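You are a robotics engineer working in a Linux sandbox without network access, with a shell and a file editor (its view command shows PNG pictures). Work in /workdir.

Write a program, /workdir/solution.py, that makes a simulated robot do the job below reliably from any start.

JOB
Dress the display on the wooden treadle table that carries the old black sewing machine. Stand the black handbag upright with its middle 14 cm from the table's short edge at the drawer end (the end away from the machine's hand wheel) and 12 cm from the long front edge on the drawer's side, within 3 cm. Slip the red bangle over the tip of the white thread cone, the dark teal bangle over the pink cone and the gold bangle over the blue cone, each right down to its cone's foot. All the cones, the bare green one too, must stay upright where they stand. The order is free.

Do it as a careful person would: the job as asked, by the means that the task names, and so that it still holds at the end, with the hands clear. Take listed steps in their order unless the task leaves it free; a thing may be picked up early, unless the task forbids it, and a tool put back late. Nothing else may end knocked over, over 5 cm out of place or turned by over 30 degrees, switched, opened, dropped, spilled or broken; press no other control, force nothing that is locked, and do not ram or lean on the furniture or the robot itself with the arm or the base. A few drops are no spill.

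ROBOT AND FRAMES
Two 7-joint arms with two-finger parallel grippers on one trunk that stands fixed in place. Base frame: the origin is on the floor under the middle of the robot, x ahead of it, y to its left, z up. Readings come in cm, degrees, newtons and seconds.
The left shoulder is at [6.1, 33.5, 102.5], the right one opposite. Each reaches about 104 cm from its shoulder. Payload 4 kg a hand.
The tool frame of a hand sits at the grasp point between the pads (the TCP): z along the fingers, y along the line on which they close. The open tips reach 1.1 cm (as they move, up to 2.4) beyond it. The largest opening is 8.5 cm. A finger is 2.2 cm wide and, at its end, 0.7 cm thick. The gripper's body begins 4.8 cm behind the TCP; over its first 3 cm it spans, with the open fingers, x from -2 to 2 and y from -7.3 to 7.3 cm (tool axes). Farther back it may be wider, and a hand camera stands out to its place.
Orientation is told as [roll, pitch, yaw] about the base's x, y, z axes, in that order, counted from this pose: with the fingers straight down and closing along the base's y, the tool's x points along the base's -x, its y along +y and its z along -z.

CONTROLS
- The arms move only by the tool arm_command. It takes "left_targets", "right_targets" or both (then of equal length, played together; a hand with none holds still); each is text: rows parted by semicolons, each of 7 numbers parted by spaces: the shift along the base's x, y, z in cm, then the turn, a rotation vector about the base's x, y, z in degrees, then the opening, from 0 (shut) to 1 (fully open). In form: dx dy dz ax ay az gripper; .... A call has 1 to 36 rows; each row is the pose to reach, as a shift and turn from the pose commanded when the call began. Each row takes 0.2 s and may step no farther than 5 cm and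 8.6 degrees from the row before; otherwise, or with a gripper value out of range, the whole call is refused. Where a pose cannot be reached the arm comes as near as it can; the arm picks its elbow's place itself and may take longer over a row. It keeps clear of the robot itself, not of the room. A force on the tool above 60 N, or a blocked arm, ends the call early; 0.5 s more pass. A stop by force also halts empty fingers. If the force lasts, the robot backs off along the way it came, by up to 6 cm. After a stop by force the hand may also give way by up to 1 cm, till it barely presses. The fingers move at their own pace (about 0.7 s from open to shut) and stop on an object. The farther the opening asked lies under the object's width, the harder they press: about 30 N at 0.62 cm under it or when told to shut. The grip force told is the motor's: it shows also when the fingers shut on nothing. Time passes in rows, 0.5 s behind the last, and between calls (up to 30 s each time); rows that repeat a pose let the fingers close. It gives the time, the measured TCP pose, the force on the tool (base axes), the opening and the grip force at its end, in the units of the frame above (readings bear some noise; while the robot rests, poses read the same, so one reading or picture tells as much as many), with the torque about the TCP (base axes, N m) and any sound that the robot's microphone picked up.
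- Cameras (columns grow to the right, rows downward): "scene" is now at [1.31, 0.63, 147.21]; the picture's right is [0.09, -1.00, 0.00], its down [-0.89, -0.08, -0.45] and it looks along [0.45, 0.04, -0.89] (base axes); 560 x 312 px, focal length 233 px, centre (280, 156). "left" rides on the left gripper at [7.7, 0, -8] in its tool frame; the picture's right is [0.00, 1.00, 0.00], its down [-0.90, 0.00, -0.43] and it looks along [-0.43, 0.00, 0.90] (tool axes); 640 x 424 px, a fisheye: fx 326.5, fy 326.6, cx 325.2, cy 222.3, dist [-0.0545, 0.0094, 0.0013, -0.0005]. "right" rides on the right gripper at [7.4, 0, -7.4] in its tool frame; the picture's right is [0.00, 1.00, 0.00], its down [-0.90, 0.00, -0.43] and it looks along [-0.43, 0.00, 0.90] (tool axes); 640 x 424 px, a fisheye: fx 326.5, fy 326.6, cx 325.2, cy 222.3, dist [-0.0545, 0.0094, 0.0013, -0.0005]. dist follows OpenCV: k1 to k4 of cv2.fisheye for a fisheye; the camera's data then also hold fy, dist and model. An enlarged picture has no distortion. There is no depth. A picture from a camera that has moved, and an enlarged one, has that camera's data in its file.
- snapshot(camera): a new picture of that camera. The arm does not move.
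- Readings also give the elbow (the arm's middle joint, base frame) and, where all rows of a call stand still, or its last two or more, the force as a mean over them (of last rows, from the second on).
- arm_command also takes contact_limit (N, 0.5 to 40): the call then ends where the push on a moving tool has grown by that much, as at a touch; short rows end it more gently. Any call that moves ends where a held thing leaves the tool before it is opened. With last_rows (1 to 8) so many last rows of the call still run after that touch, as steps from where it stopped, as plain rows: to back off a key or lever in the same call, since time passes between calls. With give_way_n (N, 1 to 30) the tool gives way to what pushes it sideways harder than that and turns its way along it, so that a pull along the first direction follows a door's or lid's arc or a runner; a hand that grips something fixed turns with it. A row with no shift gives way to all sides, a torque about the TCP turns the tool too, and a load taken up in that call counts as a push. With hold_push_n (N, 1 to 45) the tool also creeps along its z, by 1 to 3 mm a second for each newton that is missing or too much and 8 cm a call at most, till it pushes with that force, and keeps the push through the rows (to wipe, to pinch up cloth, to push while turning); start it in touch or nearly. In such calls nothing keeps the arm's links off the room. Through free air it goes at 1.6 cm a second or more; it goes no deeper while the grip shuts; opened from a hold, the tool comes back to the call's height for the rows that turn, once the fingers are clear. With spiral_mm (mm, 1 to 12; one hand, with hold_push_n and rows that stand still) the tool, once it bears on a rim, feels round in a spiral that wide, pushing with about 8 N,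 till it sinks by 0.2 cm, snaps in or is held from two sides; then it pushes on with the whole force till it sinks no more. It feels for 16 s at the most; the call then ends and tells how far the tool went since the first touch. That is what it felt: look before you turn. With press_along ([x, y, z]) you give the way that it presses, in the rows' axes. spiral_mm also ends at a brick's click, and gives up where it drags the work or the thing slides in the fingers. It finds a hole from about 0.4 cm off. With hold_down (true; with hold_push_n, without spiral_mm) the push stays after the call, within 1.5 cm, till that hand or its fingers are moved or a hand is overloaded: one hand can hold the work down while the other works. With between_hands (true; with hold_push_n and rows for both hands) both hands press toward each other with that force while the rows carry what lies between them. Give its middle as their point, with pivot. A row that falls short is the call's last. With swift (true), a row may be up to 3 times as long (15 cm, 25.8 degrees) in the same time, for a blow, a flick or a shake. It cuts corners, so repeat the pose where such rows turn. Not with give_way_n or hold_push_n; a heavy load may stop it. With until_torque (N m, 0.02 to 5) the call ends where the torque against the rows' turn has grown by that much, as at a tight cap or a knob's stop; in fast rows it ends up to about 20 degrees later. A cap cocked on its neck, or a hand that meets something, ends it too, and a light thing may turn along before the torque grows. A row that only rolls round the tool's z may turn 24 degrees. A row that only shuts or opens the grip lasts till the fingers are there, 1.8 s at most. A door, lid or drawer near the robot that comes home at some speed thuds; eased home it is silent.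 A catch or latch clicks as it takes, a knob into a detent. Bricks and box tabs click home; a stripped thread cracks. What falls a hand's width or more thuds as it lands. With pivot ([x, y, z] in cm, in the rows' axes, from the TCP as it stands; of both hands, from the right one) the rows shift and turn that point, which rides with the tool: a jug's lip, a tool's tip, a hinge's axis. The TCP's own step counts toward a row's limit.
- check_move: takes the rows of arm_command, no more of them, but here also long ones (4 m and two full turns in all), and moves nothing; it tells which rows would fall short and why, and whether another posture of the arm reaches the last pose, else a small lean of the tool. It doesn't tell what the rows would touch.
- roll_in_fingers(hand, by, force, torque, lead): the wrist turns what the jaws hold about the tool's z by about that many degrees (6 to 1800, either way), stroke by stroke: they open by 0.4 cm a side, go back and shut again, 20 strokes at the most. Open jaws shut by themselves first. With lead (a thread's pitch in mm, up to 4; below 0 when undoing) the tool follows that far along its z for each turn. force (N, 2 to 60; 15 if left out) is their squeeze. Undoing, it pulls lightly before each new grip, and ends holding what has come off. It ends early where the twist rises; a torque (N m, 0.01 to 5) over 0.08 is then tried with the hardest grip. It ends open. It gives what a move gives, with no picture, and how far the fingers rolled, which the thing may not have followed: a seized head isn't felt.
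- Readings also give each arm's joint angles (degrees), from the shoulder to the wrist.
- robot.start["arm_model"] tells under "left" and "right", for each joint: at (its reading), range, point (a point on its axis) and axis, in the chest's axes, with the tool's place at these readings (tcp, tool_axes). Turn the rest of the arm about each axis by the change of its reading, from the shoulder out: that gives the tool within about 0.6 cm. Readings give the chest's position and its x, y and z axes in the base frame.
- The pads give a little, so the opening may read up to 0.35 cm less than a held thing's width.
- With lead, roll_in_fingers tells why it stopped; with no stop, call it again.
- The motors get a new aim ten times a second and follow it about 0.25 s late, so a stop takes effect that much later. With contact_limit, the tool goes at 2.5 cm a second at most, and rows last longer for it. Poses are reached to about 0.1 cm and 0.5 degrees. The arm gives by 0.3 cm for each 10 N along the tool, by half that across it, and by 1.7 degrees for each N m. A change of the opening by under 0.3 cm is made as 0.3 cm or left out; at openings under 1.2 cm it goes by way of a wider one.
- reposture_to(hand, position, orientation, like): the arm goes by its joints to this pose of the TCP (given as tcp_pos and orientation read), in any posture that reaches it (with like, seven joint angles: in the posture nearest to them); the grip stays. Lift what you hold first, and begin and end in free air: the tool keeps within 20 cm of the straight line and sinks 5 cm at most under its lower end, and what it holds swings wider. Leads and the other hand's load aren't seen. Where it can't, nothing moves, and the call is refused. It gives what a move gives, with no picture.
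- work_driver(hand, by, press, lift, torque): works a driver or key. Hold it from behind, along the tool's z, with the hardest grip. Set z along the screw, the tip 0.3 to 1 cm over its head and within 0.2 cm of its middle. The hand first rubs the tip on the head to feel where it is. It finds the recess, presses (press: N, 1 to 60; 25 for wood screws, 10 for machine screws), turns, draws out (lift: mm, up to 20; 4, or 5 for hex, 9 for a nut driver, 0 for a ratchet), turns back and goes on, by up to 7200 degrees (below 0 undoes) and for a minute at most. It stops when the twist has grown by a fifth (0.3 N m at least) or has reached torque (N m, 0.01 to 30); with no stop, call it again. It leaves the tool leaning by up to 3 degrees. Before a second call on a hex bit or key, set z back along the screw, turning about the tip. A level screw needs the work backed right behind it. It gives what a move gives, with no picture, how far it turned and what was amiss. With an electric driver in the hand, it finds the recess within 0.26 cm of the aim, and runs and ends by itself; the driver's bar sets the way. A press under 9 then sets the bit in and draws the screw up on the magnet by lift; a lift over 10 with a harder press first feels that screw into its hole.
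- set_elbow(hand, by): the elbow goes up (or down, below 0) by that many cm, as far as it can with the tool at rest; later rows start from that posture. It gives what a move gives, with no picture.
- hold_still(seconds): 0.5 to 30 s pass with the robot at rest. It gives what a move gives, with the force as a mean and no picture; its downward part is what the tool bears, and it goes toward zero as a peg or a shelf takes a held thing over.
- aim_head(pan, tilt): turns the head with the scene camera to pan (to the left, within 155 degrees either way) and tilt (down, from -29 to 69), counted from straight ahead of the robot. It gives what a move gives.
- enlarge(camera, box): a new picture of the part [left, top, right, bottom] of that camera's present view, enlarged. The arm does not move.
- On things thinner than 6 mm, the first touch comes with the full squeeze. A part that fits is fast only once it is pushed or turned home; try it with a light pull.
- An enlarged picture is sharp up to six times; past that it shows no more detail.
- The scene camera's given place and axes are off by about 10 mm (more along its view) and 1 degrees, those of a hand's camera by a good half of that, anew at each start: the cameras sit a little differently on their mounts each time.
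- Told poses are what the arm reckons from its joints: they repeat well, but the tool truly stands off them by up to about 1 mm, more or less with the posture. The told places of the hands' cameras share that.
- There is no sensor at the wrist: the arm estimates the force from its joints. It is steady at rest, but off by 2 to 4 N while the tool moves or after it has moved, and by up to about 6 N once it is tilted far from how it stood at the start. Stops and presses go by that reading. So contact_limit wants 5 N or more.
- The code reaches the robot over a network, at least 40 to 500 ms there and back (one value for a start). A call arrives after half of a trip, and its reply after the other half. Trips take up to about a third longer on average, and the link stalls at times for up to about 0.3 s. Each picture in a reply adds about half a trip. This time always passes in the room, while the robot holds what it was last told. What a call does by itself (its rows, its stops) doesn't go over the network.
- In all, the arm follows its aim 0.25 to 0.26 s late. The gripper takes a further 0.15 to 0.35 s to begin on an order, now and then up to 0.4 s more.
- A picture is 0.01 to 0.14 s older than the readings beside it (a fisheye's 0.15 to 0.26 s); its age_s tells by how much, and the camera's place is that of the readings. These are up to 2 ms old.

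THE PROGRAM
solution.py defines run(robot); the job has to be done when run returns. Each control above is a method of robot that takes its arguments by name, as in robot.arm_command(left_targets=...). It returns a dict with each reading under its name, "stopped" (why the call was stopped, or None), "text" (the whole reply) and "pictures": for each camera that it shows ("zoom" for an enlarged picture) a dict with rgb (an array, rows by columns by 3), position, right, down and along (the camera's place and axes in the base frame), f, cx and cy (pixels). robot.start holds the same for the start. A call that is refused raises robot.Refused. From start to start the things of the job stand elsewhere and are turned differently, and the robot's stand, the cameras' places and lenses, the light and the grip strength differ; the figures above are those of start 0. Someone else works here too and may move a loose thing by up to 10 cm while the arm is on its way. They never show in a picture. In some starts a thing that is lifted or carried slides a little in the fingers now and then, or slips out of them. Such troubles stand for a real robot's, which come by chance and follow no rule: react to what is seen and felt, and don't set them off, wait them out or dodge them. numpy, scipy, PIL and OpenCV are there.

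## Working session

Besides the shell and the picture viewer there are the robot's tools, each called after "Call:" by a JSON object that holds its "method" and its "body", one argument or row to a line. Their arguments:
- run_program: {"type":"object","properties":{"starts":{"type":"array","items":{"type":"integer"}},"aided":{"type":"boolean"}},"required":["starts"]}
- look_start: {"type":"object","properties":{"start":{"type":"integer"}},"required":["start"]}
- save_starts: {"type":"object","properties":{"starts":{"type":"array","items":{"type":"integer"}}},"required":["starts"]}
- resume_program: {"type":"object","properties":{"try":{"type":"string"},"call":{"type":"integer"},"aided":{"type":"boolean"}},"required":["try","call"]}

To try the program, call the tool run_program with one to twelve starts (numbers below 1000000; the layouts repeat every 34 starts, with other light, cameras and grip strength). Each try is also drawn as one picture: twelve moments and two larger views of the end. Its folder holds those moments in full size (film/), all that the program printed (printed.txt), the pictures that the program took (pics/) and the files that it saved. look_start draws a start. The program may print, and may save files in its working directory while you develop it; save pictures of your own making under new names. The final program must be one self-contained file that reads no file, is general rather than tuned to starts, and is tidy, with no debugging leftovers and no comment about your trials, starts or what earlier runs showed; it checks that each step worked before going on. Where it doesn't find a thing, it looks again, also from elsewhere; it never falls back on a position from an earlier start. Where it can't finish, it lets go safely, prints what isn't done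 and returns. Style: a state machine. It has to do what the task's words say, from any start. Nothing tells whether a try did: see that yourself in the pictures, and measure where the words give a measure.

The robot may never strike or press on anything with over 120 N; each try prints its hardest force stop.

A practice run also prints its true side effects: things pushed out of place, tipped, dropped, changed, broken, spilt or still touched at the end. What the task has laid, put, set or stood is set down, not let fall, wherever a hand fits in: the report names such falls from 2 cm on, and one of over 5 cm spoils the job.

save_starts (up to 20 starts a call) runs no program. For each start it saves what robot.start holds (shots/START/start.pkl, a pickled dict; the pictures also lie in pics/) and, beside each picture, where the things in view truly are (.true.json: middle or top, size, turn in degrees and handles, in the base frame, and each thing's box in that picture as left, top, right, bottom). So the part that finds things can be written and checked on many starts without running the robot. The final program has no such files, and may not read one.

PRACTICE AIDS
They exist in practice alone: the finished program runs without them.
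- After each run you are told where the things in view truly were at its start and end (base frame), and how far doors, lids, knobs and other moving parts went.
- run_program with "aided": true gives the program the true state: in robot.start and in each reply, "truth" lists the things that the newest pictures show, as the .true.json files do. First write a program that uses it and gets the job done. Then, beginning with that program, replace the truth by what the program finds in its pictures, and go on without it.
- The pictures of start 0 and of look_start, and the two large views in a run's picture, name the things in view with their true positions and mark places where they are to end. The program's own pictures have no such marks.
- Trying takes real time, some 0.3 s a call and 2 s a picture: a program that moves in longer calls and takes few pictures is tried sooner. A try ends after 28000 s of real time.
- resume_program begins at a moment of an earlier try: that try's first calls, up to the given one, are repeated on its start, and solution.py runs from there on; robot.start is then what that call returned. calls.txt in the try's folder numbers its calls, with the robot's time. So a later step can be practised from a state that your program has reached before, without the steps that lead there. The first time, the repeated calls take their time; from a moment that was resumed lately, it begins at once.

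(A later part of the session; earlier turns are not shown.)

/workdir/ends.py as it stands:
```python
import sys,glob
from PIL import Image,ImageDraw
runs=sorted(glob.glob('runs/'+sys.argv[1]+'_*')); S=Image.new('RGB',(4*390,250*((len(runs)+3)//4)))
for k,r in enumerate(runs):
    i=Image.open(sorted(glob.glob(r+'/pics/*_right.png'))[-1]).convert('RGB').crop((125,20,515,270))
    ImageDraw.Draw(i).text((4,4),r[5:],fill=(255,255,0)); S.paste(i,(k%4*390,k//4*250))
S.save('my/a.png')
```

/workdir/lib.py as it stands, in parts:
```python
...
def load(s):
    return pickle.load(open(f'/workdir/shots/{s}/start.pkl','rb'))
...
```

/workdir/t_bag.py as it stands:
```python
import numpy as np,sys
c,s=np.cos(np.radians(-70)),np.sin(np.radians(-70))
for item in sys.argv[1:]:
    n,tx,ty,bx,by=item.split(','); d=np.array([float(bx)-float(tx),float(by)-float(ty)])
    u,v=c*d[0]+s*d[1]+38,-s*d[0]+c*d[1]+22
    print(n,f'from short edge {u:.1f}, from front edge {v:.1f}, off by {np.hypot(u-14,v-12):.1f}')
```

Call:
{"method": "run_program", "body": {
  "starts": [1012,1013,1014,1015,1016,1017,1018,1019,1020,1021,1022],
  "aided": false
}}

```text
start 1012: the program ran to its end; ended at 205 s after 120 calls; force stops 0; side effects: none; picture: runs/024_start1012/film.png
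truly, at the start (base frame, cm): quilted handbag middle [46.4, 13.8, 83.7], turned -68.0 degrees; treadle table top top [60.5, 13.5, 76.0], turned -70.0 degrees; bangle middle [49.9, -5.9, 76.9], turned -90.0 degrees; thread cone middle [60.5, 0.1, 81.7], turned -90.0 degrees; bangle middle [53.2, -14.8, 76.9], turned -90.0 degrees; thread cone middle [63.3, -10.6, 81.7], turned -90.0 degrees; bangle middle [56.4, -23.7, 76.9], turned -90.0 degrees; thread cone middle [68.0, -20.6, 81.7], turned -90.0 degrees; thread cone middle [54.4, 38.7, 81.7], turned -80.0 degrees
truly, at the end (base frame, cm): quilted handbag middle [42.9, 32.5, 83.7], turned -68.0 degrees; treadle table top top [60.5, 13.5, 76.0], turned -70.0 degrees; bangle middle [60.6, 0.1, 79.2], turned -100.0 degrees; thread cone middle [60.5, 0.1, 81.7], turned -90.0 degrees; bangle middle [63.4, -10.7, 79.0], turned -30.0 degrees; thread cone middle [63.4, -10.6, 81.7], turned -90.0 degrees; bangle middle [68.1, -20.7, 79.2], turned -83.0 degrees; thread cone middle [68.1, -20.7, 81.7], turned -90.0 degrees; thread cone middle [54.4, 38.7, 81.7], turned -80.0 degrees; old sewing machine hand wheel middle [78.9, -3.4, 89.2], turned to -0.0 degrees (shut 0.0, open 360.0)
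truly, parts that move: treadle table drawer slides from 0 (shut) to 225 (open) mm: 0 at the start, 0 to 0 on the way, 0 at the end; old sewing machine hand wheel turns from 0 (shut) to 360 (open) degrees: -0 at the start, -0 to -0 on the way, -0 at the end; treadle table flywheel turns from 0 (shut) to 360 (open) degrees: -0 at the start, -0 to -0 on the way, -0 at the end
The display is dressed.

start 1013: the program ran to its end; ended at 173 s after 111 calls; force stops 0; side effects: none; picture: runs/024_start1013/film.png
truly, at the start (base frame, cm): quilted handbag middle [52.6, 11.1, 83.7], turned -68.0 degrees; bangle middle [56.1, -6.4, 76.9], turned 173.0 degrees; thread cone middle [65.5, -2.3, 81.7], turned -90.0 degrees; bangle middle [58.2, -17.2, 76.9], turned -90.0 degrees; thread cone middle [68.3, -13.0, 81.7], turned -90.0 degrees; bangle middle [60.1, -28.1, 76.9], turned 104.0 degrees; thread cone middle [70.5, -24.6, 81.7], turned -79.0 degrees; thread cone middle [55.0, 31.6, 81.7], turned -35.0 degrees
truly, at the end (base frame, cm): quilted handbag middle [47.1, 27.3, 83.7], turned -68.0 degrees; treadle table top top [65.5, 8.5, 76.0], turned -70.0 degrees; bangle middle [65.4, -2.3, 79.1], turned 163.0 degrees; thread cone middle [65.4, -2.3, 81.7], turned -90.0 degrees; bangle middle [68.2, -13.0, 79.2], turned -80.0 degrees; thread cone middle [68.2, -13.0, 81.7], turned -90.0 degrees; bangle middle [70.5, -24.6, 79.1], turned 103.0 degrees; thread cone middle [70.5, -24.6, 81.7], turned -79.0 degrees; thread cone middle [55.0, 31.6, 81.7], turned -35.0 degrees; old sewing machine hand wheel middle [83.9, -8.4, 89.2], turned to -0.0 degrees (shut 0.0, open 360.0)
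truly, parts that move: treadle table drawer slides from 0 (shut) to 225 (open) mm: 0 at the start, 0 to 0 on the way, 0 at the end; old sewing machine hand wheel turns from 0 (shut) to 360 (open) degrees: -0 at the start, -0 to -0 on the way, -0 at the end; treadle table flywheel turns from 0 (shut) to 360 (open) degrees: -0 at the start, -0 to -0 on the way, -0 at the end
The display is dressed.

start 1014: the program ran to its end; ended at 201 s after 126 calls; force stops 0; side effects: none; picture: runs/024_start1014/film.png
truly, at the start (base frame, cm): quilted handbag middle [42.6, 10.2, 83.7], turned -68.0 degrees; treadle table top top [55.5, 8.5, 76.0], turned -70.0 degrees; bangle middle [44.9, -9.2, 76.9], turned -90.0 degrees; thread cone middle [55.5, -3.2, 81.7], turned -90.0 degrees; bangle middle [48.2, -18.1, 76.9], turned -90.0 degrees; thread cone middle [58.3, -13.9, 81.7], turned -90.0 degrees; bangle middle [52.5, -28.6, 76.9], turned -94.0 degrees; thread cone middle [63.0, -23.9, 81.7], turned -90.0 degrees; thread cone middle [48.6, 29.8, 81.7], turned -133.0 degrees
truly, at the end (base frame, cm): quilted handbag middle [37.7, 27.5, 83.7], turned -68.0 degrees; treadle table top top [55.5, 8.5, 76.0], turned -70.0 degrees; bangle middle [55.5, -3.3, 79.1], turned -85.0 degrees; thread cone middle [55.5, -3.3, 81.7], turned -90.0 degrees; bangle middle [58.4, -14.0, 79.2], turned -143.0 degrees; thread cone middle [58.4, -14.0, 81.7], turned -90.0 degrees; bangle middle [63.2, -23.9, 79.2], turned -99.0 degrees; thread cone middle [63.2, -23.9, 81.7], turned -90.0 degrees; thread cone middle [48.6, 29.8, 81.7], turned -133.0 degrees; old sewing machine hand wheel middle [73.9, -8.4, 89.2], turned to -0.0 degrees (shut 0.0,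 open 360.0)
truly, parts that move: treadle table drawer slides from 0 (shut) to 225 (open) mm: 0 at the start, 0 to 0 on the way, 0 at the end; old sewing machine hand wheel turns from 0 (shut) to 360 (open) degrees: -0 at the start, -0 to -0 on the way, -0 at the end; treadle table flywheel turns from 0 (shut) to 360 (open) degrees: -0 at the start, -0 to -0 on the way, -0 at the end
red bangle: no grip is in reach
The display is dressed.

start 1015: the program ran to its end; ended at 182 s after 111 calls; force stops 0; side effects: none; picture: runs/024_start1015/film.png
truly, at the start (base frame, cm): quilted handbag middle [47.1, 11.7, 83.7], turned -68.0 degrees; treadle table top top [60.5, 8.5, 76.0], turned -70.0 degrees; bangle middle [49.9, -9.2, 76.9], turned -90.0 degrees; thread cone middle [60.5, -3.2, 81.7], turned -90.0 degrees; bangle middle [53.2, -18.1, 76.9], turned -90.0 degrees; thread cone middle [63.3, -13.9, 81.7], turned -90.0 degrees; bangle middle [56.4, -27.1, 76.9], turned -90.0 degrees; thread cone middle [66.4, -25.2, 81.7], turned 159.0 degrees; thread cone middle [52.7, 37.9, 81.7], turned -13.0 degrees; treadle table drawer middle [44.1, 30.8, 68.4], slid to 0.0 (shut 0.0, open 22.5)
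truly, at the end (base frame, cm): quilted handbag middle [42.7, 27.4, 83.7], turned -68.0 degrees; treadle table top top [60.5, 8.5, 76.0], turned -70.0 degrees; bangle middle [60.4, -3.3, 79.1], turned -91.0 degrees; thread cone middle [60.5, -3.3, 81.7], turned -90.0 degrees; bangle middle [63.4, -14.1, 79.2], turned -37.0 degrees; thread cone middle [63.5, -14.1, 81.7], turned -90.0 degrees; bangle middle [66.6, -25.3, 79.1], turned -99.0 degrees; thread cone middle [66.6, -25.3, 81.7], turned 159.0 degrees; thread cone middle [52.7, 37.9, 81.7], turned -13.0 degrees; old sewing machine hand wheel middle [78.9, -8.4, 89.2], turned to -0.0 degrees (shut 0.0, open 360.0)
truly, parts that move: treadle table drawer slides from 0 (shut) to 225 (open) mm: 0 at the start, 0 to 0 on the way, 0 at the end; old sewing machine hand wheel turns from 0 (shut) to 360 (open) degrees: -0 at the start, -0 to -0 on the way, -0 at the end; treadle table flywheel turns from 0 (shut) to 360 (open) degrees: -0 at the start, -0 to -0 on the way, -0 at the end
The display is dressed.

start 1016: the program ran to its end; ended at 206 s after 114 calls; force stops 0; side effects: none; picture: runs/024_start1016/film.png
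truly, at the start (base frame, cm): quilted handbag middle [44.3, 5.2, 83.7], turned -68.0 degrees; treadle table top top [55.5, 3.5, 76.0], turned -70.0 degrees; bangle middle [46.6, -14.2, 76.9], turned -90.0 degrees; thread cone middle [57.1, -8.2, 81.7], turned -90.0 degrees; bangle middle [49.8, -23.1, 76.9], turned -90.0 degrees; thread cone middle [62.5, -18.9, 81.7], turned -121.0 degrees; bangle middle [53.6, -31.4, 76.9], turned 179.0 degrees; thread cone middle [64.7, -28.9, 81.7], turned -90.0 degrees; thread cone middle [48.6, 29.0, 81.7], turned 167.0 degrees; old sewing machine hand wheel middle [73.9, -13.4, 89.2], turned to -0.0 degrees (shut 0.0, open 360.0)
truly, at the end (base frame, cm): quilted handbag middle [37.8, 22.7, 83.7], turned -68.0 degrees; treadle table top top [55.5, 3.5, 76.0], turned -70.0 degrees; bangle middle [57.1, -8.1, 79.0], turned -60.0 degrees; thread cone middle [57.1, -8.2, 81.7], turned -90.0 degrees; bangle middle [62.6, -18.9, 79.0], turned -46.0 degrees; thread cone middle [62.6, -18.9, 81.7], turned -121.0 degrees; bangle middle [64.8, -29.0, 79.2], turned -172.0 degrees; thread cone middle [64.8, -29.0, 81.7], turned -90.0 degrees; thread cone middle [48.6, 29.0, 81.7], turned 167.0 degrees; old sewing machine hand wheel middle [73.9, -13.4, 89.2], turned to -0.0 degrees (shut 0.0, open 360.0)
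truly, parts that move: old sewing machine hand wheel turns from 0 (shut) to 360 (open) degrees: -0 at the start, -0 to -0 on the way, -0 at the end; treadle table drawer slides from 0 (shut) to 225 (open) mm: 0 at the start, 0 to 0 on the way, 0 at the end; treadle table flywheel turns from 0 (shut) to 360 (open) degrees: -0 at the start, -0 to -0 on the way, -0 at the end
The display is dressed.

start 1017: the program ran to its end; ended at 215 s after 128 calls; force stops 0; side effects: none; picture: runs/024_start1017/film.png
truly, at the start (base frame, cm): quilted handbag middle [51.8, 14.2, 83.7], turned -68.0 degrees; treadle table top top [65.5, 13.5, 76.0], turned -70.0 degrees; bangle middle [54.9, -4.2, 76.9], turned -90.0 degrees; thread cone middle [65.5, 1.8, 81.7], turned -90.0 degrees; bangle middle [58.2, -13.1, 76.9], turned -90.0 degrees; thread cone middle [68.3, -8.9, 81.7], turned -90.0 degrees; bangle middle [61.4, -22.1, 76.9], turned -90.0 degrees; thread cone middle [71.4, -19.5, 81.7], turned 124.0 degrees; thread cone middle [56.1, 38.2, 81.7], turned 142.0 degrees
truly, at the end (base frame, cm): quilted handbag middle [47.8, 32.5, 83.7], turned -68.0 degrees; treadle table top top [65.5, 13.5, 76.0], turned -70.0 degrees; bangle middle [65.5, 1.8, 79.0], turned -91.0 degrees; thread cone middle [65.5, 1.8, 81.7], turned -90.0 degrees; bangle middle [68.3, -8.8, 79.1], turned -40.0 degrees; thread cone middle [68.3, -8.8, 81.7], turned -90.0 degrees; bangle middle [71.4, -19.6, 79.1], turned -90.0 degrees; thread cone middle [71.4, -19.6, 81.7], turned 124.0 degrees; thread cone middle [56.1, 38.2, 81.7], turned 142.0 degrees; old sewing machine hand wheel middle [83.9, -3.4, 89.2], turned to -0.0 degrees (shut 0.0, open 360.0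)
truly, parts that move: treadle table drawer slides from 0 (shut) to 225 (open) mm: 0 at the start, 0 to 0 on the way, 0 at the end; old sewing machine hand wheel turns from 0 (shut) to 360 (open) degrees: -0 at the start, -0 to -0 on the way, -0 at the end; treadle table flywheel turns from 0 (shut) to 360 (open) degrees: -0 at the start, -0 to -0 on the way, -0 at the end
red bangle: it slipped out of the fingers
The display is dressed.

start 1018: the program ran to its end; ended at 186 s after 111 calls; force stops 0; side effects: none; picture: runs/024_start1018/film.png
truly, at the start (base frame, cm): quilted handbag middle [40.6, 10.2, 83.7], turned -68.0 degrees; treadle table top top [55.5, 8.5, 76.0], turned -70.0 degrees; bangle middle [42.8, -9.2, 76.9], turned -90.0 degrees; thread cone middle [53.4, -3.2, 81.7], turned -90.0 degrees; bangle middle [46.1, -18.1, 76.9], turned -90.0 degrees; thread cone middle [55.8, -15.0, 81.7], turned 158.0 degrees; bangle middle [49.3, -27.0, 76.9], turned -90.0 degrees; thread cone middle [60.3, -25.5, 81.7], turned -117.0 degrees; thread cone middle [50.5, 31.0, 81.7], turned -97.0 degrees; old sewing machine hand wheel middle [73.9, -8.4, 89.2], turned to -0.0 degrees (shut 0.0, open 360.0); treadle table drawer middle [39.1, 30.8, 68.4], slid to 0.0 (shut 0.0, open 22.5)
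truly, at the end (base frame, cm): quilted handbag middle [37.7, 27.7, 83.7], turned -68.0 degrees; treadle table top top [55.5, 8.5, 76.0], turned -70.0 degrees; bangle middle [53.3, -3.2, 79.2], turned -66.0 degrees; thread cone middle [53.3, -3.2, 81.7], turned -90.0 degrees; bangle middle [55.7, -15.0, 79.0], turned -36.0 degrees; thread cone middle [55.8, -15.0, 81.7], turned 158.0 degrees; bangle middle [60.4, -25.6, 79.1], turned -112.0 degrees; thread cone middle [60.4, -25.6, 81.7], turned -116.0 degrees; thread cone middle [50.5, 31.0, 81.7], turned -97.0 degrees; old sewing machine hand wheel middle [73.9, -8.4, 89.2], turned to -0.0 degrees (shut 0.0, open 360.0)
truly, parts that move: old sewing machine hand wheel turns from 0 (shut) to 360 (open) degrees: -0 at the start, -0 to -0 on the way, -0 at the end; treadle table drawer slides from 0 (shut) to 225 (open) mm: 0 at the start, 0 to 0 on the way, 0 at the end; treadle table flywheel turns from 0 (shut) to 360 (open) degrees: -0 at the start, -0 to -0 on the way, -0 at the end
The display is dressed.

start 1019: the program ran to its end; ended at 175 s after 112 calls; force stops 0; side effects: none; picture: runs/024_start1019/film.png
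truly, at the start (base frame, cm): quilted handbag middle [48.9, 14.1, 83.7], turned -68.0 degrees; treadle table top top [60.5, 13.5, 76.0], turned -70.0 degrees; bangle middle [54.4, -4.6, 76.9], turned 88.0 degrees; thread cone middle [64.0, 0.7, 81.7], turned 21.0 degrees; bangle middle [54.8, -13.1, 76.9], turned -90.0 degrees; thread cone middle [67.7, -9.0, 81.7], turned 107.0 degrees; bangle middle [58.0, -22.0, 76.9], turned -90.0 degrees; thread cone middle [69.6, -18.9, 81.7], turned -90.0 degrees; thread cone middle [49.9, 32.9, 81.7], turned 161.0 degrees
truly, at the end (base frame, cm): quilted handbag middle [41.5, 32.2, 83.7], turned -83.0 degrees; treadle table top top [60.5, 13.5, 76.0], turned -70.0 degrees; bangle middle [64.0, 0.8, 79.1], turned 83.0 degrees; thread cone middle [64.0, 0.8, 81.7], turned 21.0 degrees; bangle middle [67.6, -8.9, 79.2], turned -154.0 degrees; thread cone middle [67.7, -8.9, 81.7], turned 107.0 degrees; bangle middle [69.7, -18.9, 79.2], turned -70.0 degrees; thread cone middle [69.7, -18.9, 81.7], turned -90.0 degrees; thread cone middle [49.9, 32.9, 81.7], turned 161.0 degrees; old sewing machine hand wheel middle [78.9, -3.4, 89.2], turned to -0.0 degrees (shut 0.0, open 360.0)
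truly, parts that move: treadle table drawer slides from 0 (shut) to 225 (open) mm: 0 at the start, 0 to 0 on the way, 0 at the end; old sewing machine hand wheel turns from 0 (shut) to 360 (open) degrees: -0 at the start, -0 to -0 on the way, -0 at the end; treadle table flywheel turns from 0 (shut) to 360 (open) degrees: -0 at the start, -0 to -0 on the way, -0 at the end
The display is dressed.

start 1020: the program ran to its end; ended at 205 s after 117 calls; force stops 0; side effects: none; picture: runs/024_start1020/film.png
truly, at the start (base frame, cm): quilted handbag middle [41.8, 4.3, 83.7], turned -68.0 degrees; treadle table top top [55.5, 3.5, 76.0], turned -70.0 degrees; bangle middle [43.3, -14.0, 76.9], turned 106.0 degrees; thread cone middle [55.5, -9.9, 81.7], turned -90.0 degrees; bangle middle [48.2, -24.8, 76.9], turned -90.0 degrees; thread cone middle [58.3, -20.6, 81.7], turned -90.0 degrees; bangle middle [51.4, -33.7, 76.9], turned -90.0 degrees; thread cone middle [63.0, -30.6, 81.7], turned -90.0 degrees; thread cone middle [53.8, 32.7, 81.7], turned -114.0 degrees; old sewing machine hand wheel middle [73.9, -13.4, 89.2], turned to -0.0 degrees (shut 0.0, open 360.0)
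truly, at the end (base frame, cm): quilted handbag middle [37.7, 22.5, 83.7], turned -68.0 degrees; treadle table top top [55.5, 3.5, 76.0], turned -70.0 degrees; bangle middle [55.4, -9.9, 79.1], turned 146.0 degrees; thread cone middle [55.4, -9.8, 81.7], turned -90.0 degrees; bangle middle [58.3, -20.5, 79.0], turned -44.0 degrees; thread cone middle [58.3, -20.5, 81.7], turned -90.0 degrees; bangle middle [63.0, -30.5, 79.1], turned -94.0 degrees; thread cone middle [63.0, -30.5, 81.7], turned -90.0 degrees; thread cone middle [53.8, 32.7, 81.7], turned -114.0 degrees; old sewing machine hand wheel middle [73.9, -13.4, 89.2], turned to -0.0 degrees (shut 0.0, open 360.0)
truly, parts that move: old sewing machine hand wheel turns from 0 (shut) to 360 (open) degrees: -0 at the start, -0 to -0 on the way, -0 at the end; treadle table drawer slides from 0 (shut) to 225 (open) mm: 0 at the start, 0 to 0 on the way, 0 at the end; treadle table flywheel turns from 0 (shut) to 360 (open) degrees: -0 at the start, -0 to -0 on the way, -0 at the end
The display is dressed.

start 1021: the program ran to its end; ended at 175 s after 111 calls; force stops 0; side effects: none; picture: runs/024_start1021/film.png
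truly, at the start (base frame, cm): quilted handbag middle [50.5, 15.2, 83.7], turned -68.0 degrees; bangle middle [52.7, -4.2, 76.9], turned -90.0 degrees; thread cone middle [63.3, 1.8, 81.7], turned -90.0 degrees; bangle middle [56.0, -13.1, 76.9], turned -90.0 degrees; thread cone middle [65.5, -9.3, 81.7], turned -33.0 degrees; bangle middle [59.2, -22.0, 76.9], turned -90.0 degrees; thread cone middle [71.6, -19.3, 81.7], turned -106.0 degrees; thread cone middle [44.1, 39.7, 81.7], turned -174.0 degrees
truly, at the end (base frame, cm): quilted handbag middle [47.7, 31.7, 83.7], turned -158.0 degrees; treadle table top top [65.5, 13.5, 76.0], turned -70.0 degrees; bangle middle [63.2, 1.9, 79.1], turned -100.0 degrees; thread cone middle [63.2, 1.9, 81.7], turned -90.0 degrees; bangle middle [65.5, -9.3, 79.1], turned -36.0 degrees; thread cone middle [65.5, -9.3, 81.7], turned -33.0 degrees; bangle middle [71.7, -19.4, 79.2], turned -81.0 degrees; thread cone middle [71.7, -19.4, 81.7], turned -106.0 degrees; thread cone middle [44.1, 39.7, 81.7], turned -174.0 degrees; old sewing machine hand wheel middle [83.9, -3.4, 89.2], turned to -0.0 degrees (shut 0.0, open 360.0)
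truly, parts that move: treadle table drawer slides from 0 (shut) to 225 (open) mm: 0 at the start, 0 to 0 on the way, 0 at the end; old sewing machine hand wheel turns from 0 (shut) to 360 (open) degrees: -0 at the start, -0 to -0 on the way, -0 at the end; treadle table flywheel turns from 0 (shut) to 360 (open) degrees: -0 at the start, -0 to -0 on the way, -0 at the end
The display is dressed.

start 1022: the program ran to its end; ended at 194 s after 112 calls; force stops 0; side effects: none; picture: runs/024_start1022/film.png
truly, at the start (base frame, cm): quilted handbag middle [47.6, 3.9, 83.7], turned -68.0 degrees; bangle middle [49.9, -15.5, 76.9], turned -90.0 degrees; thread cone middle [60.5, -9.5, 81.7], turned -90.0 degrees; bangle middle [53.2, -24.4, 76.9], turned -90.0 degrees; thread cone middle [63.3, -20.2, 81.7], turned -90.0 degrees; bangle middle [56.4, -33.4, 76.9], turned -90.0 degrees; thread cone middle [66.7, -29.3, 81.7], turned 91.0 degrees; thread cone middle [49.9, 22.0, 81.7], turned 132.0 degrees
truly, at the end (base frame, cm): quilted handbag middle [41.3, 21.8, 83.7], turned -88.0 degrees; treadle table top top [60.5, 3.5, 76.0], turned -70.0 degrees; bangle middle [60.5, -9.6, 79.2], turned -99.0 degrees; thread cone middle [60.5, -9.6, 81.7], turned -90.0 degrees; bangle middle [63.3, -20.4, 79.2], turned -155.0 degrees; thread cone middle [63.3, -20.4, 81.7], turned -90.0 degrees; bangle middle [66.8, -29.4, 79.0], turned -45.0 degrees; thread cone middle [66.8, -29.4, 81.7], turned 91.0 degrees; thread cone middle [49.9, 22.0, 81.7], turned 132.0 degrees; old sewing machine hand wheel middle [78.9, -13.4, 89.2], turned to -0.0 degrees (shut 0.0, open 360.0)
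truly, parts that move: treadle table drawer slides from 0 (shut) to 225 (open) mm: 0 at the start, 0 to 0 on the way, 0 at the end; old sewing machine hand wheel turns from 0 (shut) to 360 (open) degrees: -0 at the start, -0 to -0 on the way, -0 at the end; treadle table flywheel turns from 0 (shut) to 360 (open) degrees: -0 at the start, -0 to -0 on the way, -0 at the end
The display is dressed.
```

```bash
cd /workdir && md5sum solution.py && python3 t_bag.py 1012,60.5,13.5,42.9,32.5 1013,65.5,8.5,47.1,27.3 1014,55.5,8.5,37.7,27.5 1015,60.5,8.5,42.7,27.4 1016,55.5,3.5,37.8,22.7 1017,65.5,13.5,47.8,32.5 1018,55.5,8.5,37.7,27.7 1019,60.5,13.5,41.5,32.2 1020,55.5,3.5,37.7,22.5 1021,65.5,13.5,47.7,31.7 1022,60.5,3.5,41.3,21.8; python3 ends.py 024
```

```text
2d7a1f48c3cf3c113a999b5c31b687bf  solution.py
1012 from short edge 14.1, from front edge 12.0, off by 0.1
1013 from short edge 14.0, from front edge 11.1, off by 0.9
1014 from short edge 14.1, from front edge 11.8, off by 0.2
1015 from short edge 14.2, from front edge 11.7, off by 0.3
1016 from short edge 13.9, from front edge 11.9, off by 0.1
1017 from short edge 14.1, from front edge 11.9, off by 0.2
1018 from short edge 13.9, from front edge 11.8, off by 0.2
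1019 from short edge 13.9, from front edge 10.5, off by 1.5
1020 from short edge 14.1, from front edge 11.8, off by 0.2
1021 from short edge 14.8, from front edge 11.5, off by 1.0
1022 from short edge 14.2, from front edge 10.2, off by 1.8
```

View /workdir/my/a.png

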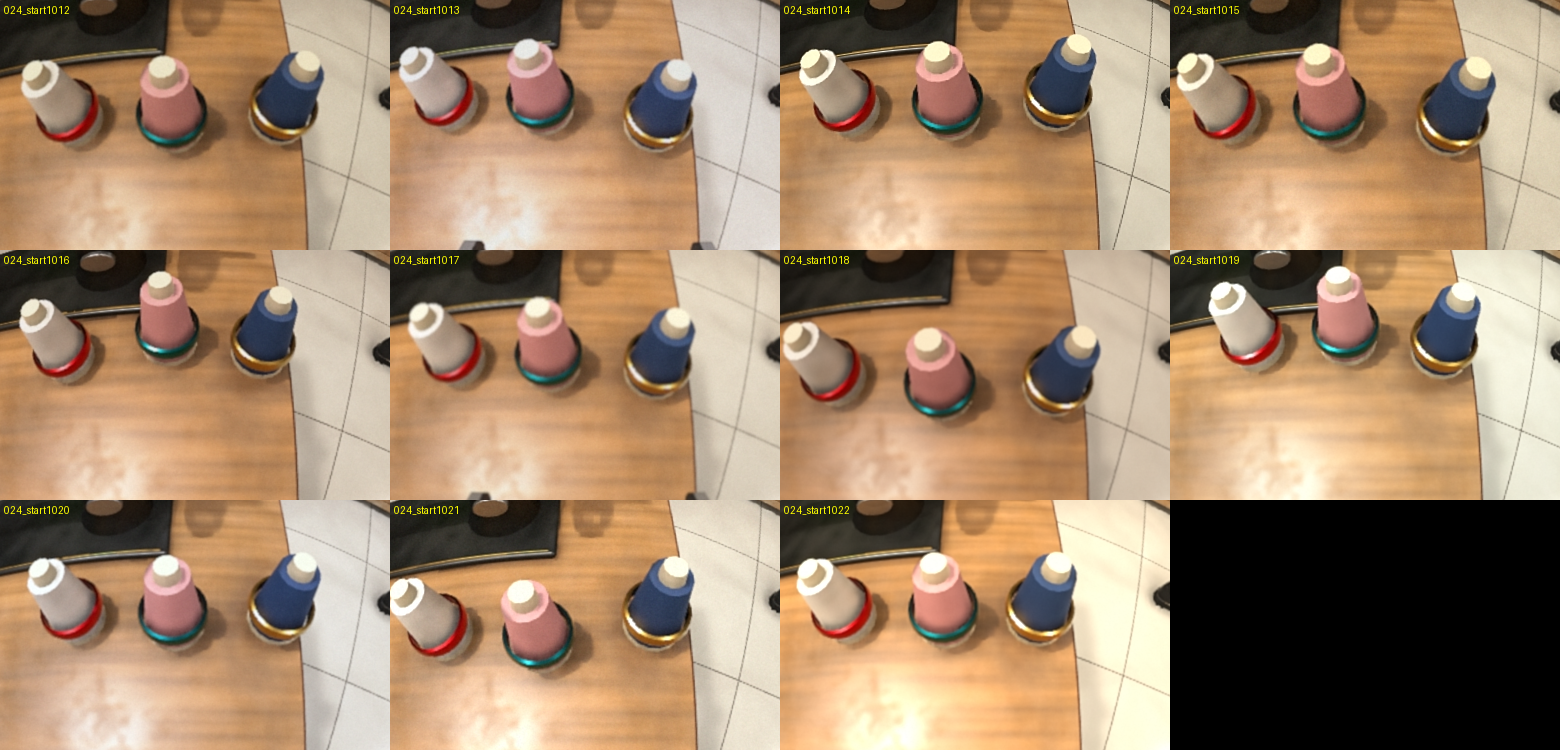

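Call:
{"method": "run_program", "body": {
  "starts": [1023,1024,1025,1026,1027,1028,1029,1030,1031,1032,1033],
  "aided": false
}}

```text
start 1023: the program ran to its end; ended at 166 s after 112 calls; force stops 0; side effects: none; picture: runs/025_start1023/film.png
truly, at the start (base frame, cm): quilted handbag middle [51.2, 15.2, 83.7], turned -68.0 degrees; treadle table top top [65.5, 13.5, 76.0], turned -70.0 degrees; bangle middle [53.5, -4.2, 76.9], turned -90.0 degrees; thread cone middle [64.1, 1.8, 81.7], turned -90.0 degrees; bangle middle [56.7, -13.1, 76.9], turned -90.0 degrees; thread cone middle [66.9, -8.9, 81.7], turned -90.0 degrees; bangle middle [60.9, -22.9, 76.9], turned 98.0 degrees; thread cone middle [71.6, -18.9, 81.7], turned -90.0 degrees; thread cone middle [61.1, 36.2, 81.7], turned 109.0 degrees
truly, at the end (base frame, cm): quilted handbag middle [47.7, 32.7, 83.7], turned -68.0 degrees; treadle table top top [65.5, 13.5, 76.0], turned -70.0 degrees; bangle middle [64.1, 1.8, 79.2], turned -100.0 degrees; thread cone middle [64.1, 1.8, 81.7], turned -90.0 degrees; bangle middle [67.0, -8.8, 79.1], turned -145.0 degrees; thread cone middle [67.0, -8.8, 81.7], turned -90.0 degrees; bangle middle [71.8, -18.8, 79.1], turned 108.0 degrees; thread cone middle [71.8, -18.8, 81.7], turned -90.0 degrees; thread cone middle [61.1, 36.2, 81.7], turned 109.0 degrees; old sewing machine hand wheel middle [83.9, -3.4, 89.2], turned to -0.0 degrees (shut 0.0, open 360.0)
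truly, parts that move: treadle table drawer slides from 0 (shut) to 225 (open) mm: 0 at the start, 0 to 0 on the way, 0 at the end; old sewing machine hand wheel turns from 0 (shut) to 360 (open) degrees: -0 at the start, -0 to -0 on the way, -0 at the end; treadle table flywheel turns from 0 (shut) to 360 (open) degrees: -0 at the start, -0 to -0 on the way, -0 at the end
The display is dressed.

start 1024: the program ran to its end; ended at 188 s after 126 calls; force stops 0; side effects: none; picture: runs/025_start1024/film.png
truly, at the start (base frame, cm): quilted handbag middle [43.3, 16.6, 83.7], turned -68.0 degrees; bangle middle [44.8, -3.7, 76.9], turned -6.0 degrees; thread cone middle [55.5, 0.2, 81.7], turned -90.0 degrees; bangle middle [48.2, -14.7, 76.9], turned -90.0 degrees; thread cone middle [59.9, -8.6, 81.7], turned -164.0 degrees; bangle middle [51.4, -23.7, 76.9], turned -90.0 degrees; thread cone middle [63.0, -20.5, 81.7], turned -90.0 degrees; thread cone middle [47.1, 36.2, 81.7], turned -174.0 degrees
truly, at the end (base frame, cm): quilted handbag middle [37.8, 32.4, 83.7], turned -68.0 degrees; treadle table top top [55.5, 13.5, 76.0], turned -70.0 degrees; bangle middle [55.5, 0.2, 79.1], turned -26.0 degrees; thread cone middle [55.5, 0.2, 81.7], turned -90.0 degrees; bangle middle [59.9, -8.6, 79.1], turned -13.0 degrees; thread cone middle [59.9, -8.6, 81.7], turned -164.0 degrees; bangle middle [63.2, -20.6, 79.1], turned -116.0 degrees; thread cone middle [63.2, -20.6, 81.7], turned -90.0 degrees; thread cone middle [47.1, 36.2, 81.7], turned -174.0 degrees; old sewing machine hand wheel middle [73.9, -3.4, 89.2], turned to -0.0 degrees (shut 0.0, open 360.0)
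truly, parts that move: treadle table drawer slides from 0 (shut) to 225 (open) mm: 0 at the start, 0 to 0 on the way, 0 at the end; old sewing machine hand wheel turns from 0 (shut) to 360 (open) degrees: -0 at the start, -0 to -0 on the way, -0 at the end; treadle table flywheel turns from 0 (shut) to 360 (open) degrees: -0 at the start, -0 to -0 on the way, -0 at the end
teal bangle: it slipped out of the fingers
The display is dressed.

start 1025: the program ran to its end; ended at 182 s after 120 calls; force stops 0; side effects: none; picture: runs/025_start1025/film.png
truly, at the start (base frame, cm): quilted handbag middle [48.3, 13.5, 83.7], turned -68.0 degrees; treadle table top top [60.5, 13.5, 76.0], turned -70.0 degrees; bangle middle [49.9, -5.6, 76.9], turned -90.0 degrees; thread cone middle [60.5, 0.4, 81.7], turned -90.0 degrees; bangle middle [53.2, -14.5, 76.9], turned -90.0 degrees; thread cone middle [63.4, -8.7, 81.7], turned -15.0 degrees; bangle middle [56.4, -23.5, 76.9], turned -90.0 degrees; thread cone middle [66.2, -19.7, 81.7], turned -122.0 degrees; thread cone middle [55.0, 44.8, 81.7], turned -85.0 degrees
truly, at the end (base frame, cm): quilted handbag middle [42.6, 32.5, 83.7], turned -68.0 degrees; treadle table top top [60.5, 13.5, 76.0], turned -70.0 degrees; bangle middle [60.4, 0.4, 79.2], turned -129.0 degrees; thread cone middle [60.4, 0.4, 81.7], turned -90.0 degrees; bangle middle [63.4, -8.7, 79.2], turned -40.0 degrees; thread cone middle [63.4, -8.7, 81.7], turned -15.0 degrees; bangle middle [66.3, -19.8, 79.1], turned -96.0 degrees; thread cone middle [66.3, -19.8, 81.7], turned -122.0 degrees; thread cone middle [55.0, 44.8, 81.7], turned -85.0 degrees; old sewing machine hand wheel middle [78.9, -3.4, 89.2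], turned to -0.0 degrees (shut 0.0, open 360.0)
truly, parts that move: treadle table drawer slides from 0 (shut) to 225 (open) mm: 0 at the start, 0 to 0 on the way, 0 at the end; old sewing machine hand wheel turns from 0 (shut) to 360 (open) degrees: -0 at the start, -0 to -0 on the way, -0 at the end; treadle table flywheel turns from 0 (shut) to 360 (open) degrees: -0 at the start, -0 to -0 on the way, -0 at the end
The display is dressed.

start 1026: the program ran to its end; ended at 207 s after 113 calls; force stops 0; side effects: none; picture: runs/025_start1026/film.png
truly, at the start (base frame, cm): quilted handbag middle [40.9, 10.2, 83.7], turned -68.0 degrees; treadle table top top [55.5, 8.5, 76.0], turned -70.0 degrees; bangle middle [43.2, -9.2, 76.9], turned -90.0 degrees; thread cone middle [54.9, -2.0, 81.7], turned -157.0 degrees; bangle middle [46.4, -18.1, 76.9], turned -90.0 degrees; thread cone middle [58.6, -14.9, 81.7], turned 117.0 degrees; bangle middle [51.1, -28.2, 76.9], turned -170.0 degrees; thread cone middle [61.3, -23.9, 81.7], turned -90.0 degrees; thread cone middle [30.0, 31.8, 81.7], turned 75.0 degrees; old sewing machine hand wheel middle [73.9, -8.4, 89.2], turned to -0.0 degrees (shut 0.0, open 360.0)
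truly, at the end (base frame, cm): quilted handbag middle [37.8, 27.4, 83.7], turned -103.0 degrees; treadle table top top [55.5, 8.5, 76.0], turned -70.0 degrees; bangle middle [54.9, -1.9, 79.2], turned -90.0 degrees; thread cone middle [54.9, -1.9, 81.7], turned -157.0 degrees; bangle middle [58.6, -14.9, 79.2], turned -175.0 degrees; thread cone middle [58.6, -14.9, 81.7], turned 117.0 degrees; bangle middle [61.3, -23.9, 79.0], turned -151.0 degrees; thread cone middle [61.3, -23.9, 81.7], turned -90.0 degrees; thread cone middle [30.0, 31.8, 81.7], turned 75.0 degrees; old sewing machine hand wheel middle [73.9, -8.4, 89.2], turned to -0.0 degrees (shut 0.0, open 360.0)
truly, parts that move: old sewing machine hand wheel turns from 0 (shut) to 360 (open) degrees: -0 at the start, -0 to -0 on the way, -0 at the end; treadle table drawer slides from 0 (shut) to 225 (open) mm: 0 at the start, 0 to 0 on the way, 0 at the end; treadle table flywheel turns from 0 (shut) to 360 (open) degrees: -0 at the start, -0 to -0 on the way, -0 at the end
The display is dressed.

start 1027: the program ran to its end; ended at 175 s after 111 calls; force stops 0; side effects: none; picture: runs/025_start1027/film.png
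truly, at the start (base frame, cm): quilted handbag middle [46.5, 17.1, 83.7], turned -68.0 degrees; bangle middle [52.9, 0.1, 76.9], turned -88.0 degrees; thread cone middle [60.0, 10.6, 81.7], turned 147.0 degrees; bangle middle [53.3, -10.8, 76.9], turned -111.0 degrees; thread cone middle [64.1, -8.9, 81.7], turned -90.0 degrees; bangle middle [56.1, -23.6, 76.9], turned -172.0 degrees; thread cone middle [69.9, -17.8, 81.7], turned 70.0 degrees; thread cone middle [39.3, 41.0, 81.7], turned -113.0 degrees
truly, at the end (base frame, cm): quilted handbag middle [42.5, 32.6, 83.7], turned -158.0 degrees; treadle table top top [60.5, 13.5, 76.0], turned -70.0 degrees; bangle middle [60.0, 10.7, 79.1], turned -68.0 degrees; thread cone middle [60.0, 10.7, 81.7], turned 147.0 degrees; bangle middle [64.0, -8.8, 79.2], turned -111.0 degrees; thread cone middle [64.0, -8.8, 81.7], turned -90.0 degrees; bangle middle [69.9, -17.8, 79.1], turned -157.0 degrees; thread cone middle [69.9, -17.8, 81.7], turned 70.0 degrees; thread cone middle [39.3, 41.0, 81.7], turned -113.0 degrees; old sewing machine hand wheel middle [78.9, -3.4, 89.2], turned to -0.0 degrees (shut 0.0, open 360.0)
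truly, parts that move: treadle table drawer slides from 0 (shut) to 225 (open) mm: 0 at the start, 0 to 0 on the way, 0 at the end; old sewing machine hand wheel turns from 0 (shut) to 360 (open) degrees: -0 at the start, -0 to -0 on the way, -0 at the end; treadle table flywheel turns from 0 (shut) to 360 (open) degrees: -0 at the start, -0 to -0 on the way, -0 at the end
The display is dressed.

start 1028: the program ran to its end; ended at 172 s after 111 calls; force stops 0; side effects: none; picture: runs/025_start1028/film.png
truly, at the start (base frame, cm): quilted handbag middle [45.2, 11.4, 83.7], turned -68.0 degrees; treadle table top top [60.5, 8.5, 76.0], turned -70.0 degrees; bangle middle [51.8, -9.2, 76.9], turned -90.0 degrees; thread cone middle [63.8, -3.4, 81.7], turned -167.0 degrees; bangle middle [55.1, -18.1, 76.9], turned -90.0 degrees; thread cone middle [67.1, -13.2, 81.7], turned -98.0 degrees; bangle middle [55.5, -29.0, 76.9], turned 10.0 degrees; thread cone middle [70.0, -23.9, 81.7], turned -90.0 degrees; thread cone middle [53.1, 33.4, 81.7], turned -179.0 degrees
truly, at the end (base frame, cm): quilted handbag middle [42.8, 27.5, 83.7], turned -68.0 degrees; treadle table top top [60.5, 8.5, 76.0], turned -70.0 degrees; bangle middle [63.7, -3.3, 79.1], turned -96.0 degrees; thread cone middle [63.7, -3.3, 81.7], turned -167.0 degrees; bangle middle [67.1, -13.2, 79.1], turned -126.0 degrees; thread cone middle [67.1, -13.2, 81.7], turned -97.0 degrees; bangle middle [70.0, -23.9, 79.2], turned 7.0 degrees; thread cone middle [70.0, -23.9, 81.7], turned -90.0 degrees; thread cone middle [53.1, 33.4, 81.7], turned -179.0 degrees; old sewing machine hand wheel middle [78.9, -8.4, 89.2], turned to -0.0 degrees (shut 0.0, open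 360.0)
truly, parts that move: treadle table drawer slides from 0 (shut) to 225 (open) mm: 0 at the start, 0 to 0 on the way, 0 at the end; old sewing machine hand wheel turns from 0 (shut) to 360 (open) degrees: -0 at the start, -0 to -0 on the way, -0 at the end; treadle table flywheel turns from 0 (shut) to 360 (open) degrees: -0 at the start, -0 to -0 on the way, -0 at the end
The display is dressed.

start 1029: the program ran to its end; ended at 213 s after 124 calls; force stops 0; side effects: none; picture: runs/025_start1029/film.png
truly, at the start (base frame, cm): quilted handbag middle [46.1, 6.5, 83.7], turned -68.0 degrees; treadle table top top [60.5, 3.5, 76.0], turned -70.0 degrees; bangle middle [49.9, -12.8, 76.9], turned -90.0 degrees; thread cone middle [61.2, -9.7, 81.7], turned 27.0 degrees; bangle middle [53.2, -21.7, 76.9], turned -90.0 degrees; thread cone middle [64.1, -20.0, 81.7], turned 177.0 degrees; bangle middle [54.8, -30.6, 76.9], turned -94.0 degrees; thread cone middle [65.8, -29.1, 81.7], turned 130.0 degrees; thread cone middle [58.0, 33.3, 81.7], turned 173.0 degrees
truly, at the end (base frame, cm): quilted handbag middle [43.0, 22.4, 83.7], turned -68.0 degrees; treadle table top top [60.5, 3.5, 76.0], turned -70.0 degrees; bangle middle [61.0, -9.8, 79.1], turned -82.0 degrees; thread cone middle [61.0, -9.8, 81.7], turned 27.0 degrees; bangle middle [64.1, -20.0, 79.1], turned -155.0 degrees; thread cone middle [64.1, -20.0, 81.7], turned 177.0 degrees; bangle middle [65.9, -29.1, 79.0], turned -63.0 degrees; thread cone middle [65.9, -29.1, 81.7], turned 131.0 degrees; thread cone middle [58.0, 33.3, 81.7], turned 173.0 degrees; old sewing machine hand wheel middle [78.9, -13.4, 89.2], turned to -0.0 degrees (shut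 0.0, open 360.0)
truly, parts that move: treadle table drawer slides from 0 (shut) to 225 (open) mm: 0 at the start, 0 to 0 on the way, 0 at the end; old sewing machine hand wheel turns from 0 (shut) to 360 (open) degrees: -0 at the start, -0 to -0 on the way, -0 at the end; treadle table flywheel turns from 0 (shut) to 360 (open) degrees: -0 at the start, -0 to -0 on the way, -0 at the end
gold bangle: it slipped out of the fingers
The display is dressed.

start 1030: the program ran to its end; ended at 240 s after 153 calls; force stops 0; side effects: none; picture: runs/025_start1030/film.png
truly, at the start (base frame, cm): quilted handbag middle [47.6, 10.2, 83.7], turned -68.0 degrees; bangle middle [51.1, -9.0, 76.9], turned -176.0 degrees; thread cone middle [60.8, -5.7, 81.7], turned -174.0 degrees; bangle middle [53.2, -18.1, 76.9], turned -90.0 degrees; thread cone middle [63.3, -13.9, 81.7], turned -90.0 degrees; bangle middle [56.4, -27.1, 76.9], turned -90.0 degrees; thread cone middle [68.0, -23.9, 81.7], turned -90.0 degrees; thread cone middle [57.7, 36.6, 81.7], turned 127.0 degrees
truly, at the end (base frame, cm): quilted handbag middle [42.6, 27.4, 83.7], turned -67.0 degrees; treadle table top top [60.5, 8.5, 76.0], turned -70.0 degrees; bangle middle [60.6, -5.8, 79.1], turned 139.0 degrees; thread cone middle [60.6, -5.8, 81.7], turned -174.0 degrees; bangle middle [63.5, -13.9, 79.2], turned -129.0 degrees; thread cone middle [63.4, -14.0, 81.7], turned -91.0 degrees; bangle middle [68.0, -23.9, 79.2], turned -80.0 degrees; thread cone middle [68.0, -23.9, 81.7], turned -90.0 degrees; thread cone middle [57.7, 36.6, 81.7], turned 127.0 degrees; old sewing machine hand wheel middle [78.9, -8.4, 89.2], turned to -0.0 degrees (shut 0.0, open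 360.0)
truly, parts that move: treadle table drawer slides from 0 (shut) to 225 (open) mm: 0 at the start, 0 to 0 on the way, 0 at the end; old sewing machine hand wheel turns from 0 (shut) to 360 (open) degrees: -0 at the start, -0 to -0 on the way, -0 at the end; treadle table flywheel turns from 0 (shut) to 360 (open) degrees: -0 at the start, -0 to -0 on the way, -0 at the end
teal bangle: it slipped out of the fingers
red bangle: no grip is in reach
The display is dressed.

start 1031: the program ran to its end; ended at 184 s after 111 calls; force stops 0; side effects: none; picture: runs/025_start1031/film.png
truly, at the start (base frame, cm): quilted handbag middle [45.5, 10.2, 83.7], turned -68.0 degrees; treadle table top top [60.5, 8.5, 76.0], turned -70.0 degrees; bangle middle [47.8, -9.2, 76.9], turned -90.0 degrees; thread cone middle [58.4, -3.2, 81.7], turned -90.0 degrees; bangle middle [51.1, -18.1, 76.9], turned -90.0 degrees; thread cone middle [62.7, -12.3, 81.7], turned -99.0 degrees; bangle middle [54.3, -27.0, 76.9], turned -90.0 degrees; thread cone middle [68.3, -21.3, 81.7], turned 180.0 degrees; thread cone middle [51.5, 32.0, 81.7], turned 48.0 degrees
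truly, at the end (base frame, cm): quilted handbag middle [42.7, 27.4, 83.7], turned -68.0 degrees; treadle table top top [60.5, 8.5, 76.0], turned -70.0 degrees; bangle middle [58.3, -3.2, 79.2], turned -100.0 degrees; thread cone middle [58.3, -3.2, 81.7], turned -90.0 degrees; bangle middle [62.7, -12.4, 79.0], turned -25.0 degrees; thread cone middle [62.7, -12.4, 81.7], turned -99.0 degrees; bangle middle [68.5, -21.4, 79.2], turned -81.0 degrees; thread cone middle [68.5, -21.4, 81.7], turned 180.0 degrees; thread cone middle [51.5, 32.0, 81.7], turned 48.0 degrees; old sewing machine hand wheel middle [78.9, -8.4, 89.2], turned to -0.0 degrees (shut 0.0, open 360.0)
truly, parts that move: treadle table drawer slides from 0 (shut) to 225 (open) mm: 0 at the start, 0 to 0 on the way, 0 at the end; old sewing machine hand wheel turns from 0 (shut) to 360 (open) degrees: -0 at the start, -0 to -0 on the way, -0 at the end; treadle table flywheel turns from 0 (shut) to 360 (open) degrees: -0 at the start, -0 to -0 on the way, -0 at the end
The display is dressed.

start 1032: the program ran to its end; ended at 173 s after 113 calls; force stops 0; side effects: none; picture: runs/025_start1032/film.png
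truly, at the start (base frame, cm): quilted handbag middle [47.4, 10.2, 83.7], turned -68.0 degrees; bangle middle [49.9, -10.7, 76.9], turned -90.0 degrees; thread cone middle [60.5, -4.7, 81.7], turned -90.0 degrees; bangle middle [53.2, -19.6, 76.9], turned -90.0 degrees; thread cone middle [63.3, -15.4, 81.7], turned -90.0 degrees; bangle middle [56.4, -28.6, 76.9], turned -90.0 degrees; thread cone middle [68.0, -25.4, 81.7], turned -90.0 degrees; thread cone middle [58.2, 40.5, 81.7], turned 28.0 degrees
truly, at the end (base frame, cm): quilted handbag middle [42.8, 27.8, 83.7], turned -68.0 degrees; treadle table top top [60.5, 8.5, 76.0], turned -70.0 degrees; bangle middle [60.5, -4.8, 79.1], turned -88.0 degrees; thread cone middle [60.5, -4.8, 81.7], turned -90.0 degrees; bangle middle [63.3, -15.6, 79.1], turned -145.0 degrees; thread cone middle [63.3, -15.5, 81.7], turned -90.0 degrees; bangle middle [68.1, -25.5, 79.1], turned -88.0 degrees; thread cone middle [68.1, -25.5, 81.7], turned -90.0 degrees; thread cone middle [58.2, 40.5, 81.7], turned 28.0 degrees; old sewing machine hand wheel middle [78.9, -8.4, 89.2], turned to -0.0 degrees (shut 0.0, open 360.0)
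truly, parts that move: treadle table drawer slides from 0 (shut) to 225 (open) mm: 0 at the start, 0 to 0 on the way, 0 at the end; old sewing machine hand wheel turns from 0 (shut) to 360 (open) degrees: -0 at the start, -0 to -0 on the way, -0 at the end; treadle table flywheel turns from 0 (shut) to 360 (open) degrees: -0 at the start, -0 to -0 on the way, -0 at the end
The display is dressed.

start 1033: the program ran to its end; ended at 190 s after 119 calls; force stops 0; side effects: none; picture: runs/025_start1033/film.png
truly, at the start (base frame, cm): quilted handbag middle [46.0, 11.1, 83.7], turned -68.0 degrees; treadle table top top [60.5, 8.5, 76.0], turned -70.0 degrees; bangle middle [49.9, -10.8, 76.9], turned -90.0 degrees; thread cone middle [61.2, -4.4, 81.7], turned -58.0 degrees; bangle middle [53.2, -19.7, 76.9], turned -90.0 degrees; thread cone middle [65.1, -13.5, 81.7], turned 5.0 degrees; bangle middle [56.4, -28.6, 76.9], turned -90.0 degrees; thread cone middle [68.7, -24.1, 81.7], turned -128.0 degrees; thread cone middle [35.5, 34.3, 81.7], turned 10.0 degrees
truly, at the end (base frame, cm): quilted handbag middle [42.6, 27.6, 83.7], turned -108.0 degrees; treadle table top top [60.5, 8.5, 76.0], turned -70.0 degrees; bangle middle [61.2, -4.4, 79.1], turned -86.0 degrees; thread cone middle [61.3, -4.4, 81.7], turned -58.0 degrees; bangle middle [65.1, -13.5, 79.2], turned -139.0 degrees; thread cone middle [65.1, -13.5, 81.7], turned 5.0 degrees; bangle middle [68.8, -24.1, 79.1], turned -96.0 degrees; thread cone middle [68.8, -24.2, 81.7], turned -127.0 degrees; thread cone middle [35.5, 34.3, 81.7], turned 10.0 degrees; old sewing machine hand wheel middle [78.9, -8.4, 89.2], turned to -0.0 degrees (shut 0.0, open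 360.0)
truly, parts that move: treadle table drawer slides from 0 (shut) to 225 (open) mm: 0 at the start, 0 to 0 on the way, 0 at the end; old sewing machine hand wheel turns from 0 (shut) to 360 (open) degrees: -0 at the start, -0 to -0 on the way, -0 at the end; treadle table flywheel turns from 0 (shut) to 360 (open) degrees: -0 at the start, -0 to -0 on the way, -0 at the end
The display is dressed.
```

```bash
cd /workdir && md5sum solution.py && python3 t_bag.py 1023,65.5,13.5,47.7,32.7 1024,55.5,13.5,37.8,32.4 1025,60.5,13.5,42.6,32.5 1026,55.5,8.5,37.8,27.4 1027,60.5,13.5,42.5,32.6 1028,60.5,8.5,42.8,27.5 1029,60.5,3.5,43.0,22.4 1030,60.5,8.5,42.6,27.4 1031,60.5,8.5,42.7,27.4 1032,60.5,8.5,42.8,27.8 1033,60.5,8.5,42.6,27.6; python3 ends.py 025; for r in 024_start1017 025_start1024 025_start1029 025_start1030; do echo $r; python3 - <<E
import glob,json
print(' '.join(f"{f.split('/')[-1][:3]}:{json.load(open(f))['position'][2]-76:.0f}" for f in sorted(glob.glob('runs/$r/pics/*_right.json'))[5:]))
E
done; grep -l "slipped" runs/*/printed.txt | tr '\n' ' '
```

```text
2d7a1f48c3cf3c113a999b5c31b687bf  solution.py
1023 from short edge 13.9, from front edge 11.8, off by 0.2
1024 from short edge 14.2, from front edge 11.8, off by 0.3
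1025 from short edge 14.0, from front edge 11.7, off by 0.3
1026 from short edge 14.2, from front edge 11.8, off by 0.3
1027 from short edge 13.9, from front edge 11.6, off by 0.4
1028 from short edge 14.1, from front edge 11.9, off by 0.2
1029 from short edge 14.3, from front edge 12.0, off by 0.3
1030 from short edge 14.1, from front edge 11.6, off by 0.4
1031 from short edge 14.2, from front edge 11.7, off by 0.3
1032 from short edge 13.8, from front edge 12.0, off by 0.2
1033 from short edge 13.9, from front edge 11.7, off by 0.3
024_start1017
051:27 053:16 059:27 063:27 069:16 072:29 078:27 080:16 085:27 091:29 097:27 099:16 104:27 108:27 113:15 117:29 122:27 125:16 129:27 134:27 140:16 143:29 146:32
025_start1024
050:27 052:16 060:29 065:27 068:16 073:27 077:27 084:15 088:29 093:27 095:16 100:27 105:27 110:16 113:29 119:27 121:16 126:27 130:27 136:15 139:29 143:32
025_start1029
051:27 053:16 059:27 064:27 069:15 073:29 078:27 081:16 086:27 090:27 095:15 099:29 104:27 106:16 114:29 119:27 121:16 126:27 130:27 135:15 139:29 142:32
025_start1030
051:27 053:16 059:27 065:29 070:29 073:18 081:16 085:29 090:27 093:16 098:27 117:29 125:27 127:16 132:27 136:27 142:15 146:29 151:27 153:16 158:27 162:27 167:16 170:29 173:32
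runs/009_start23/printed.txt runs/015_start85/printed.txt runs/016_start2/printed.txt runs/016_start3/printed.txt runs/016_start4/printed.txt runs/016_start5/printed.txt runs/018_start137/printed.txt runs/018_start145/printed.txt runs/018_start150/printed.txt runs/018_start157/printed.txt runs/018_start158/printed.txt runs/018_start169/printed.txt runs/024_start1017/printed.txt runs/025_start1024/printed.txt runs/025_start1029/printed.txt runs/025_start1030/printed.txt 
```

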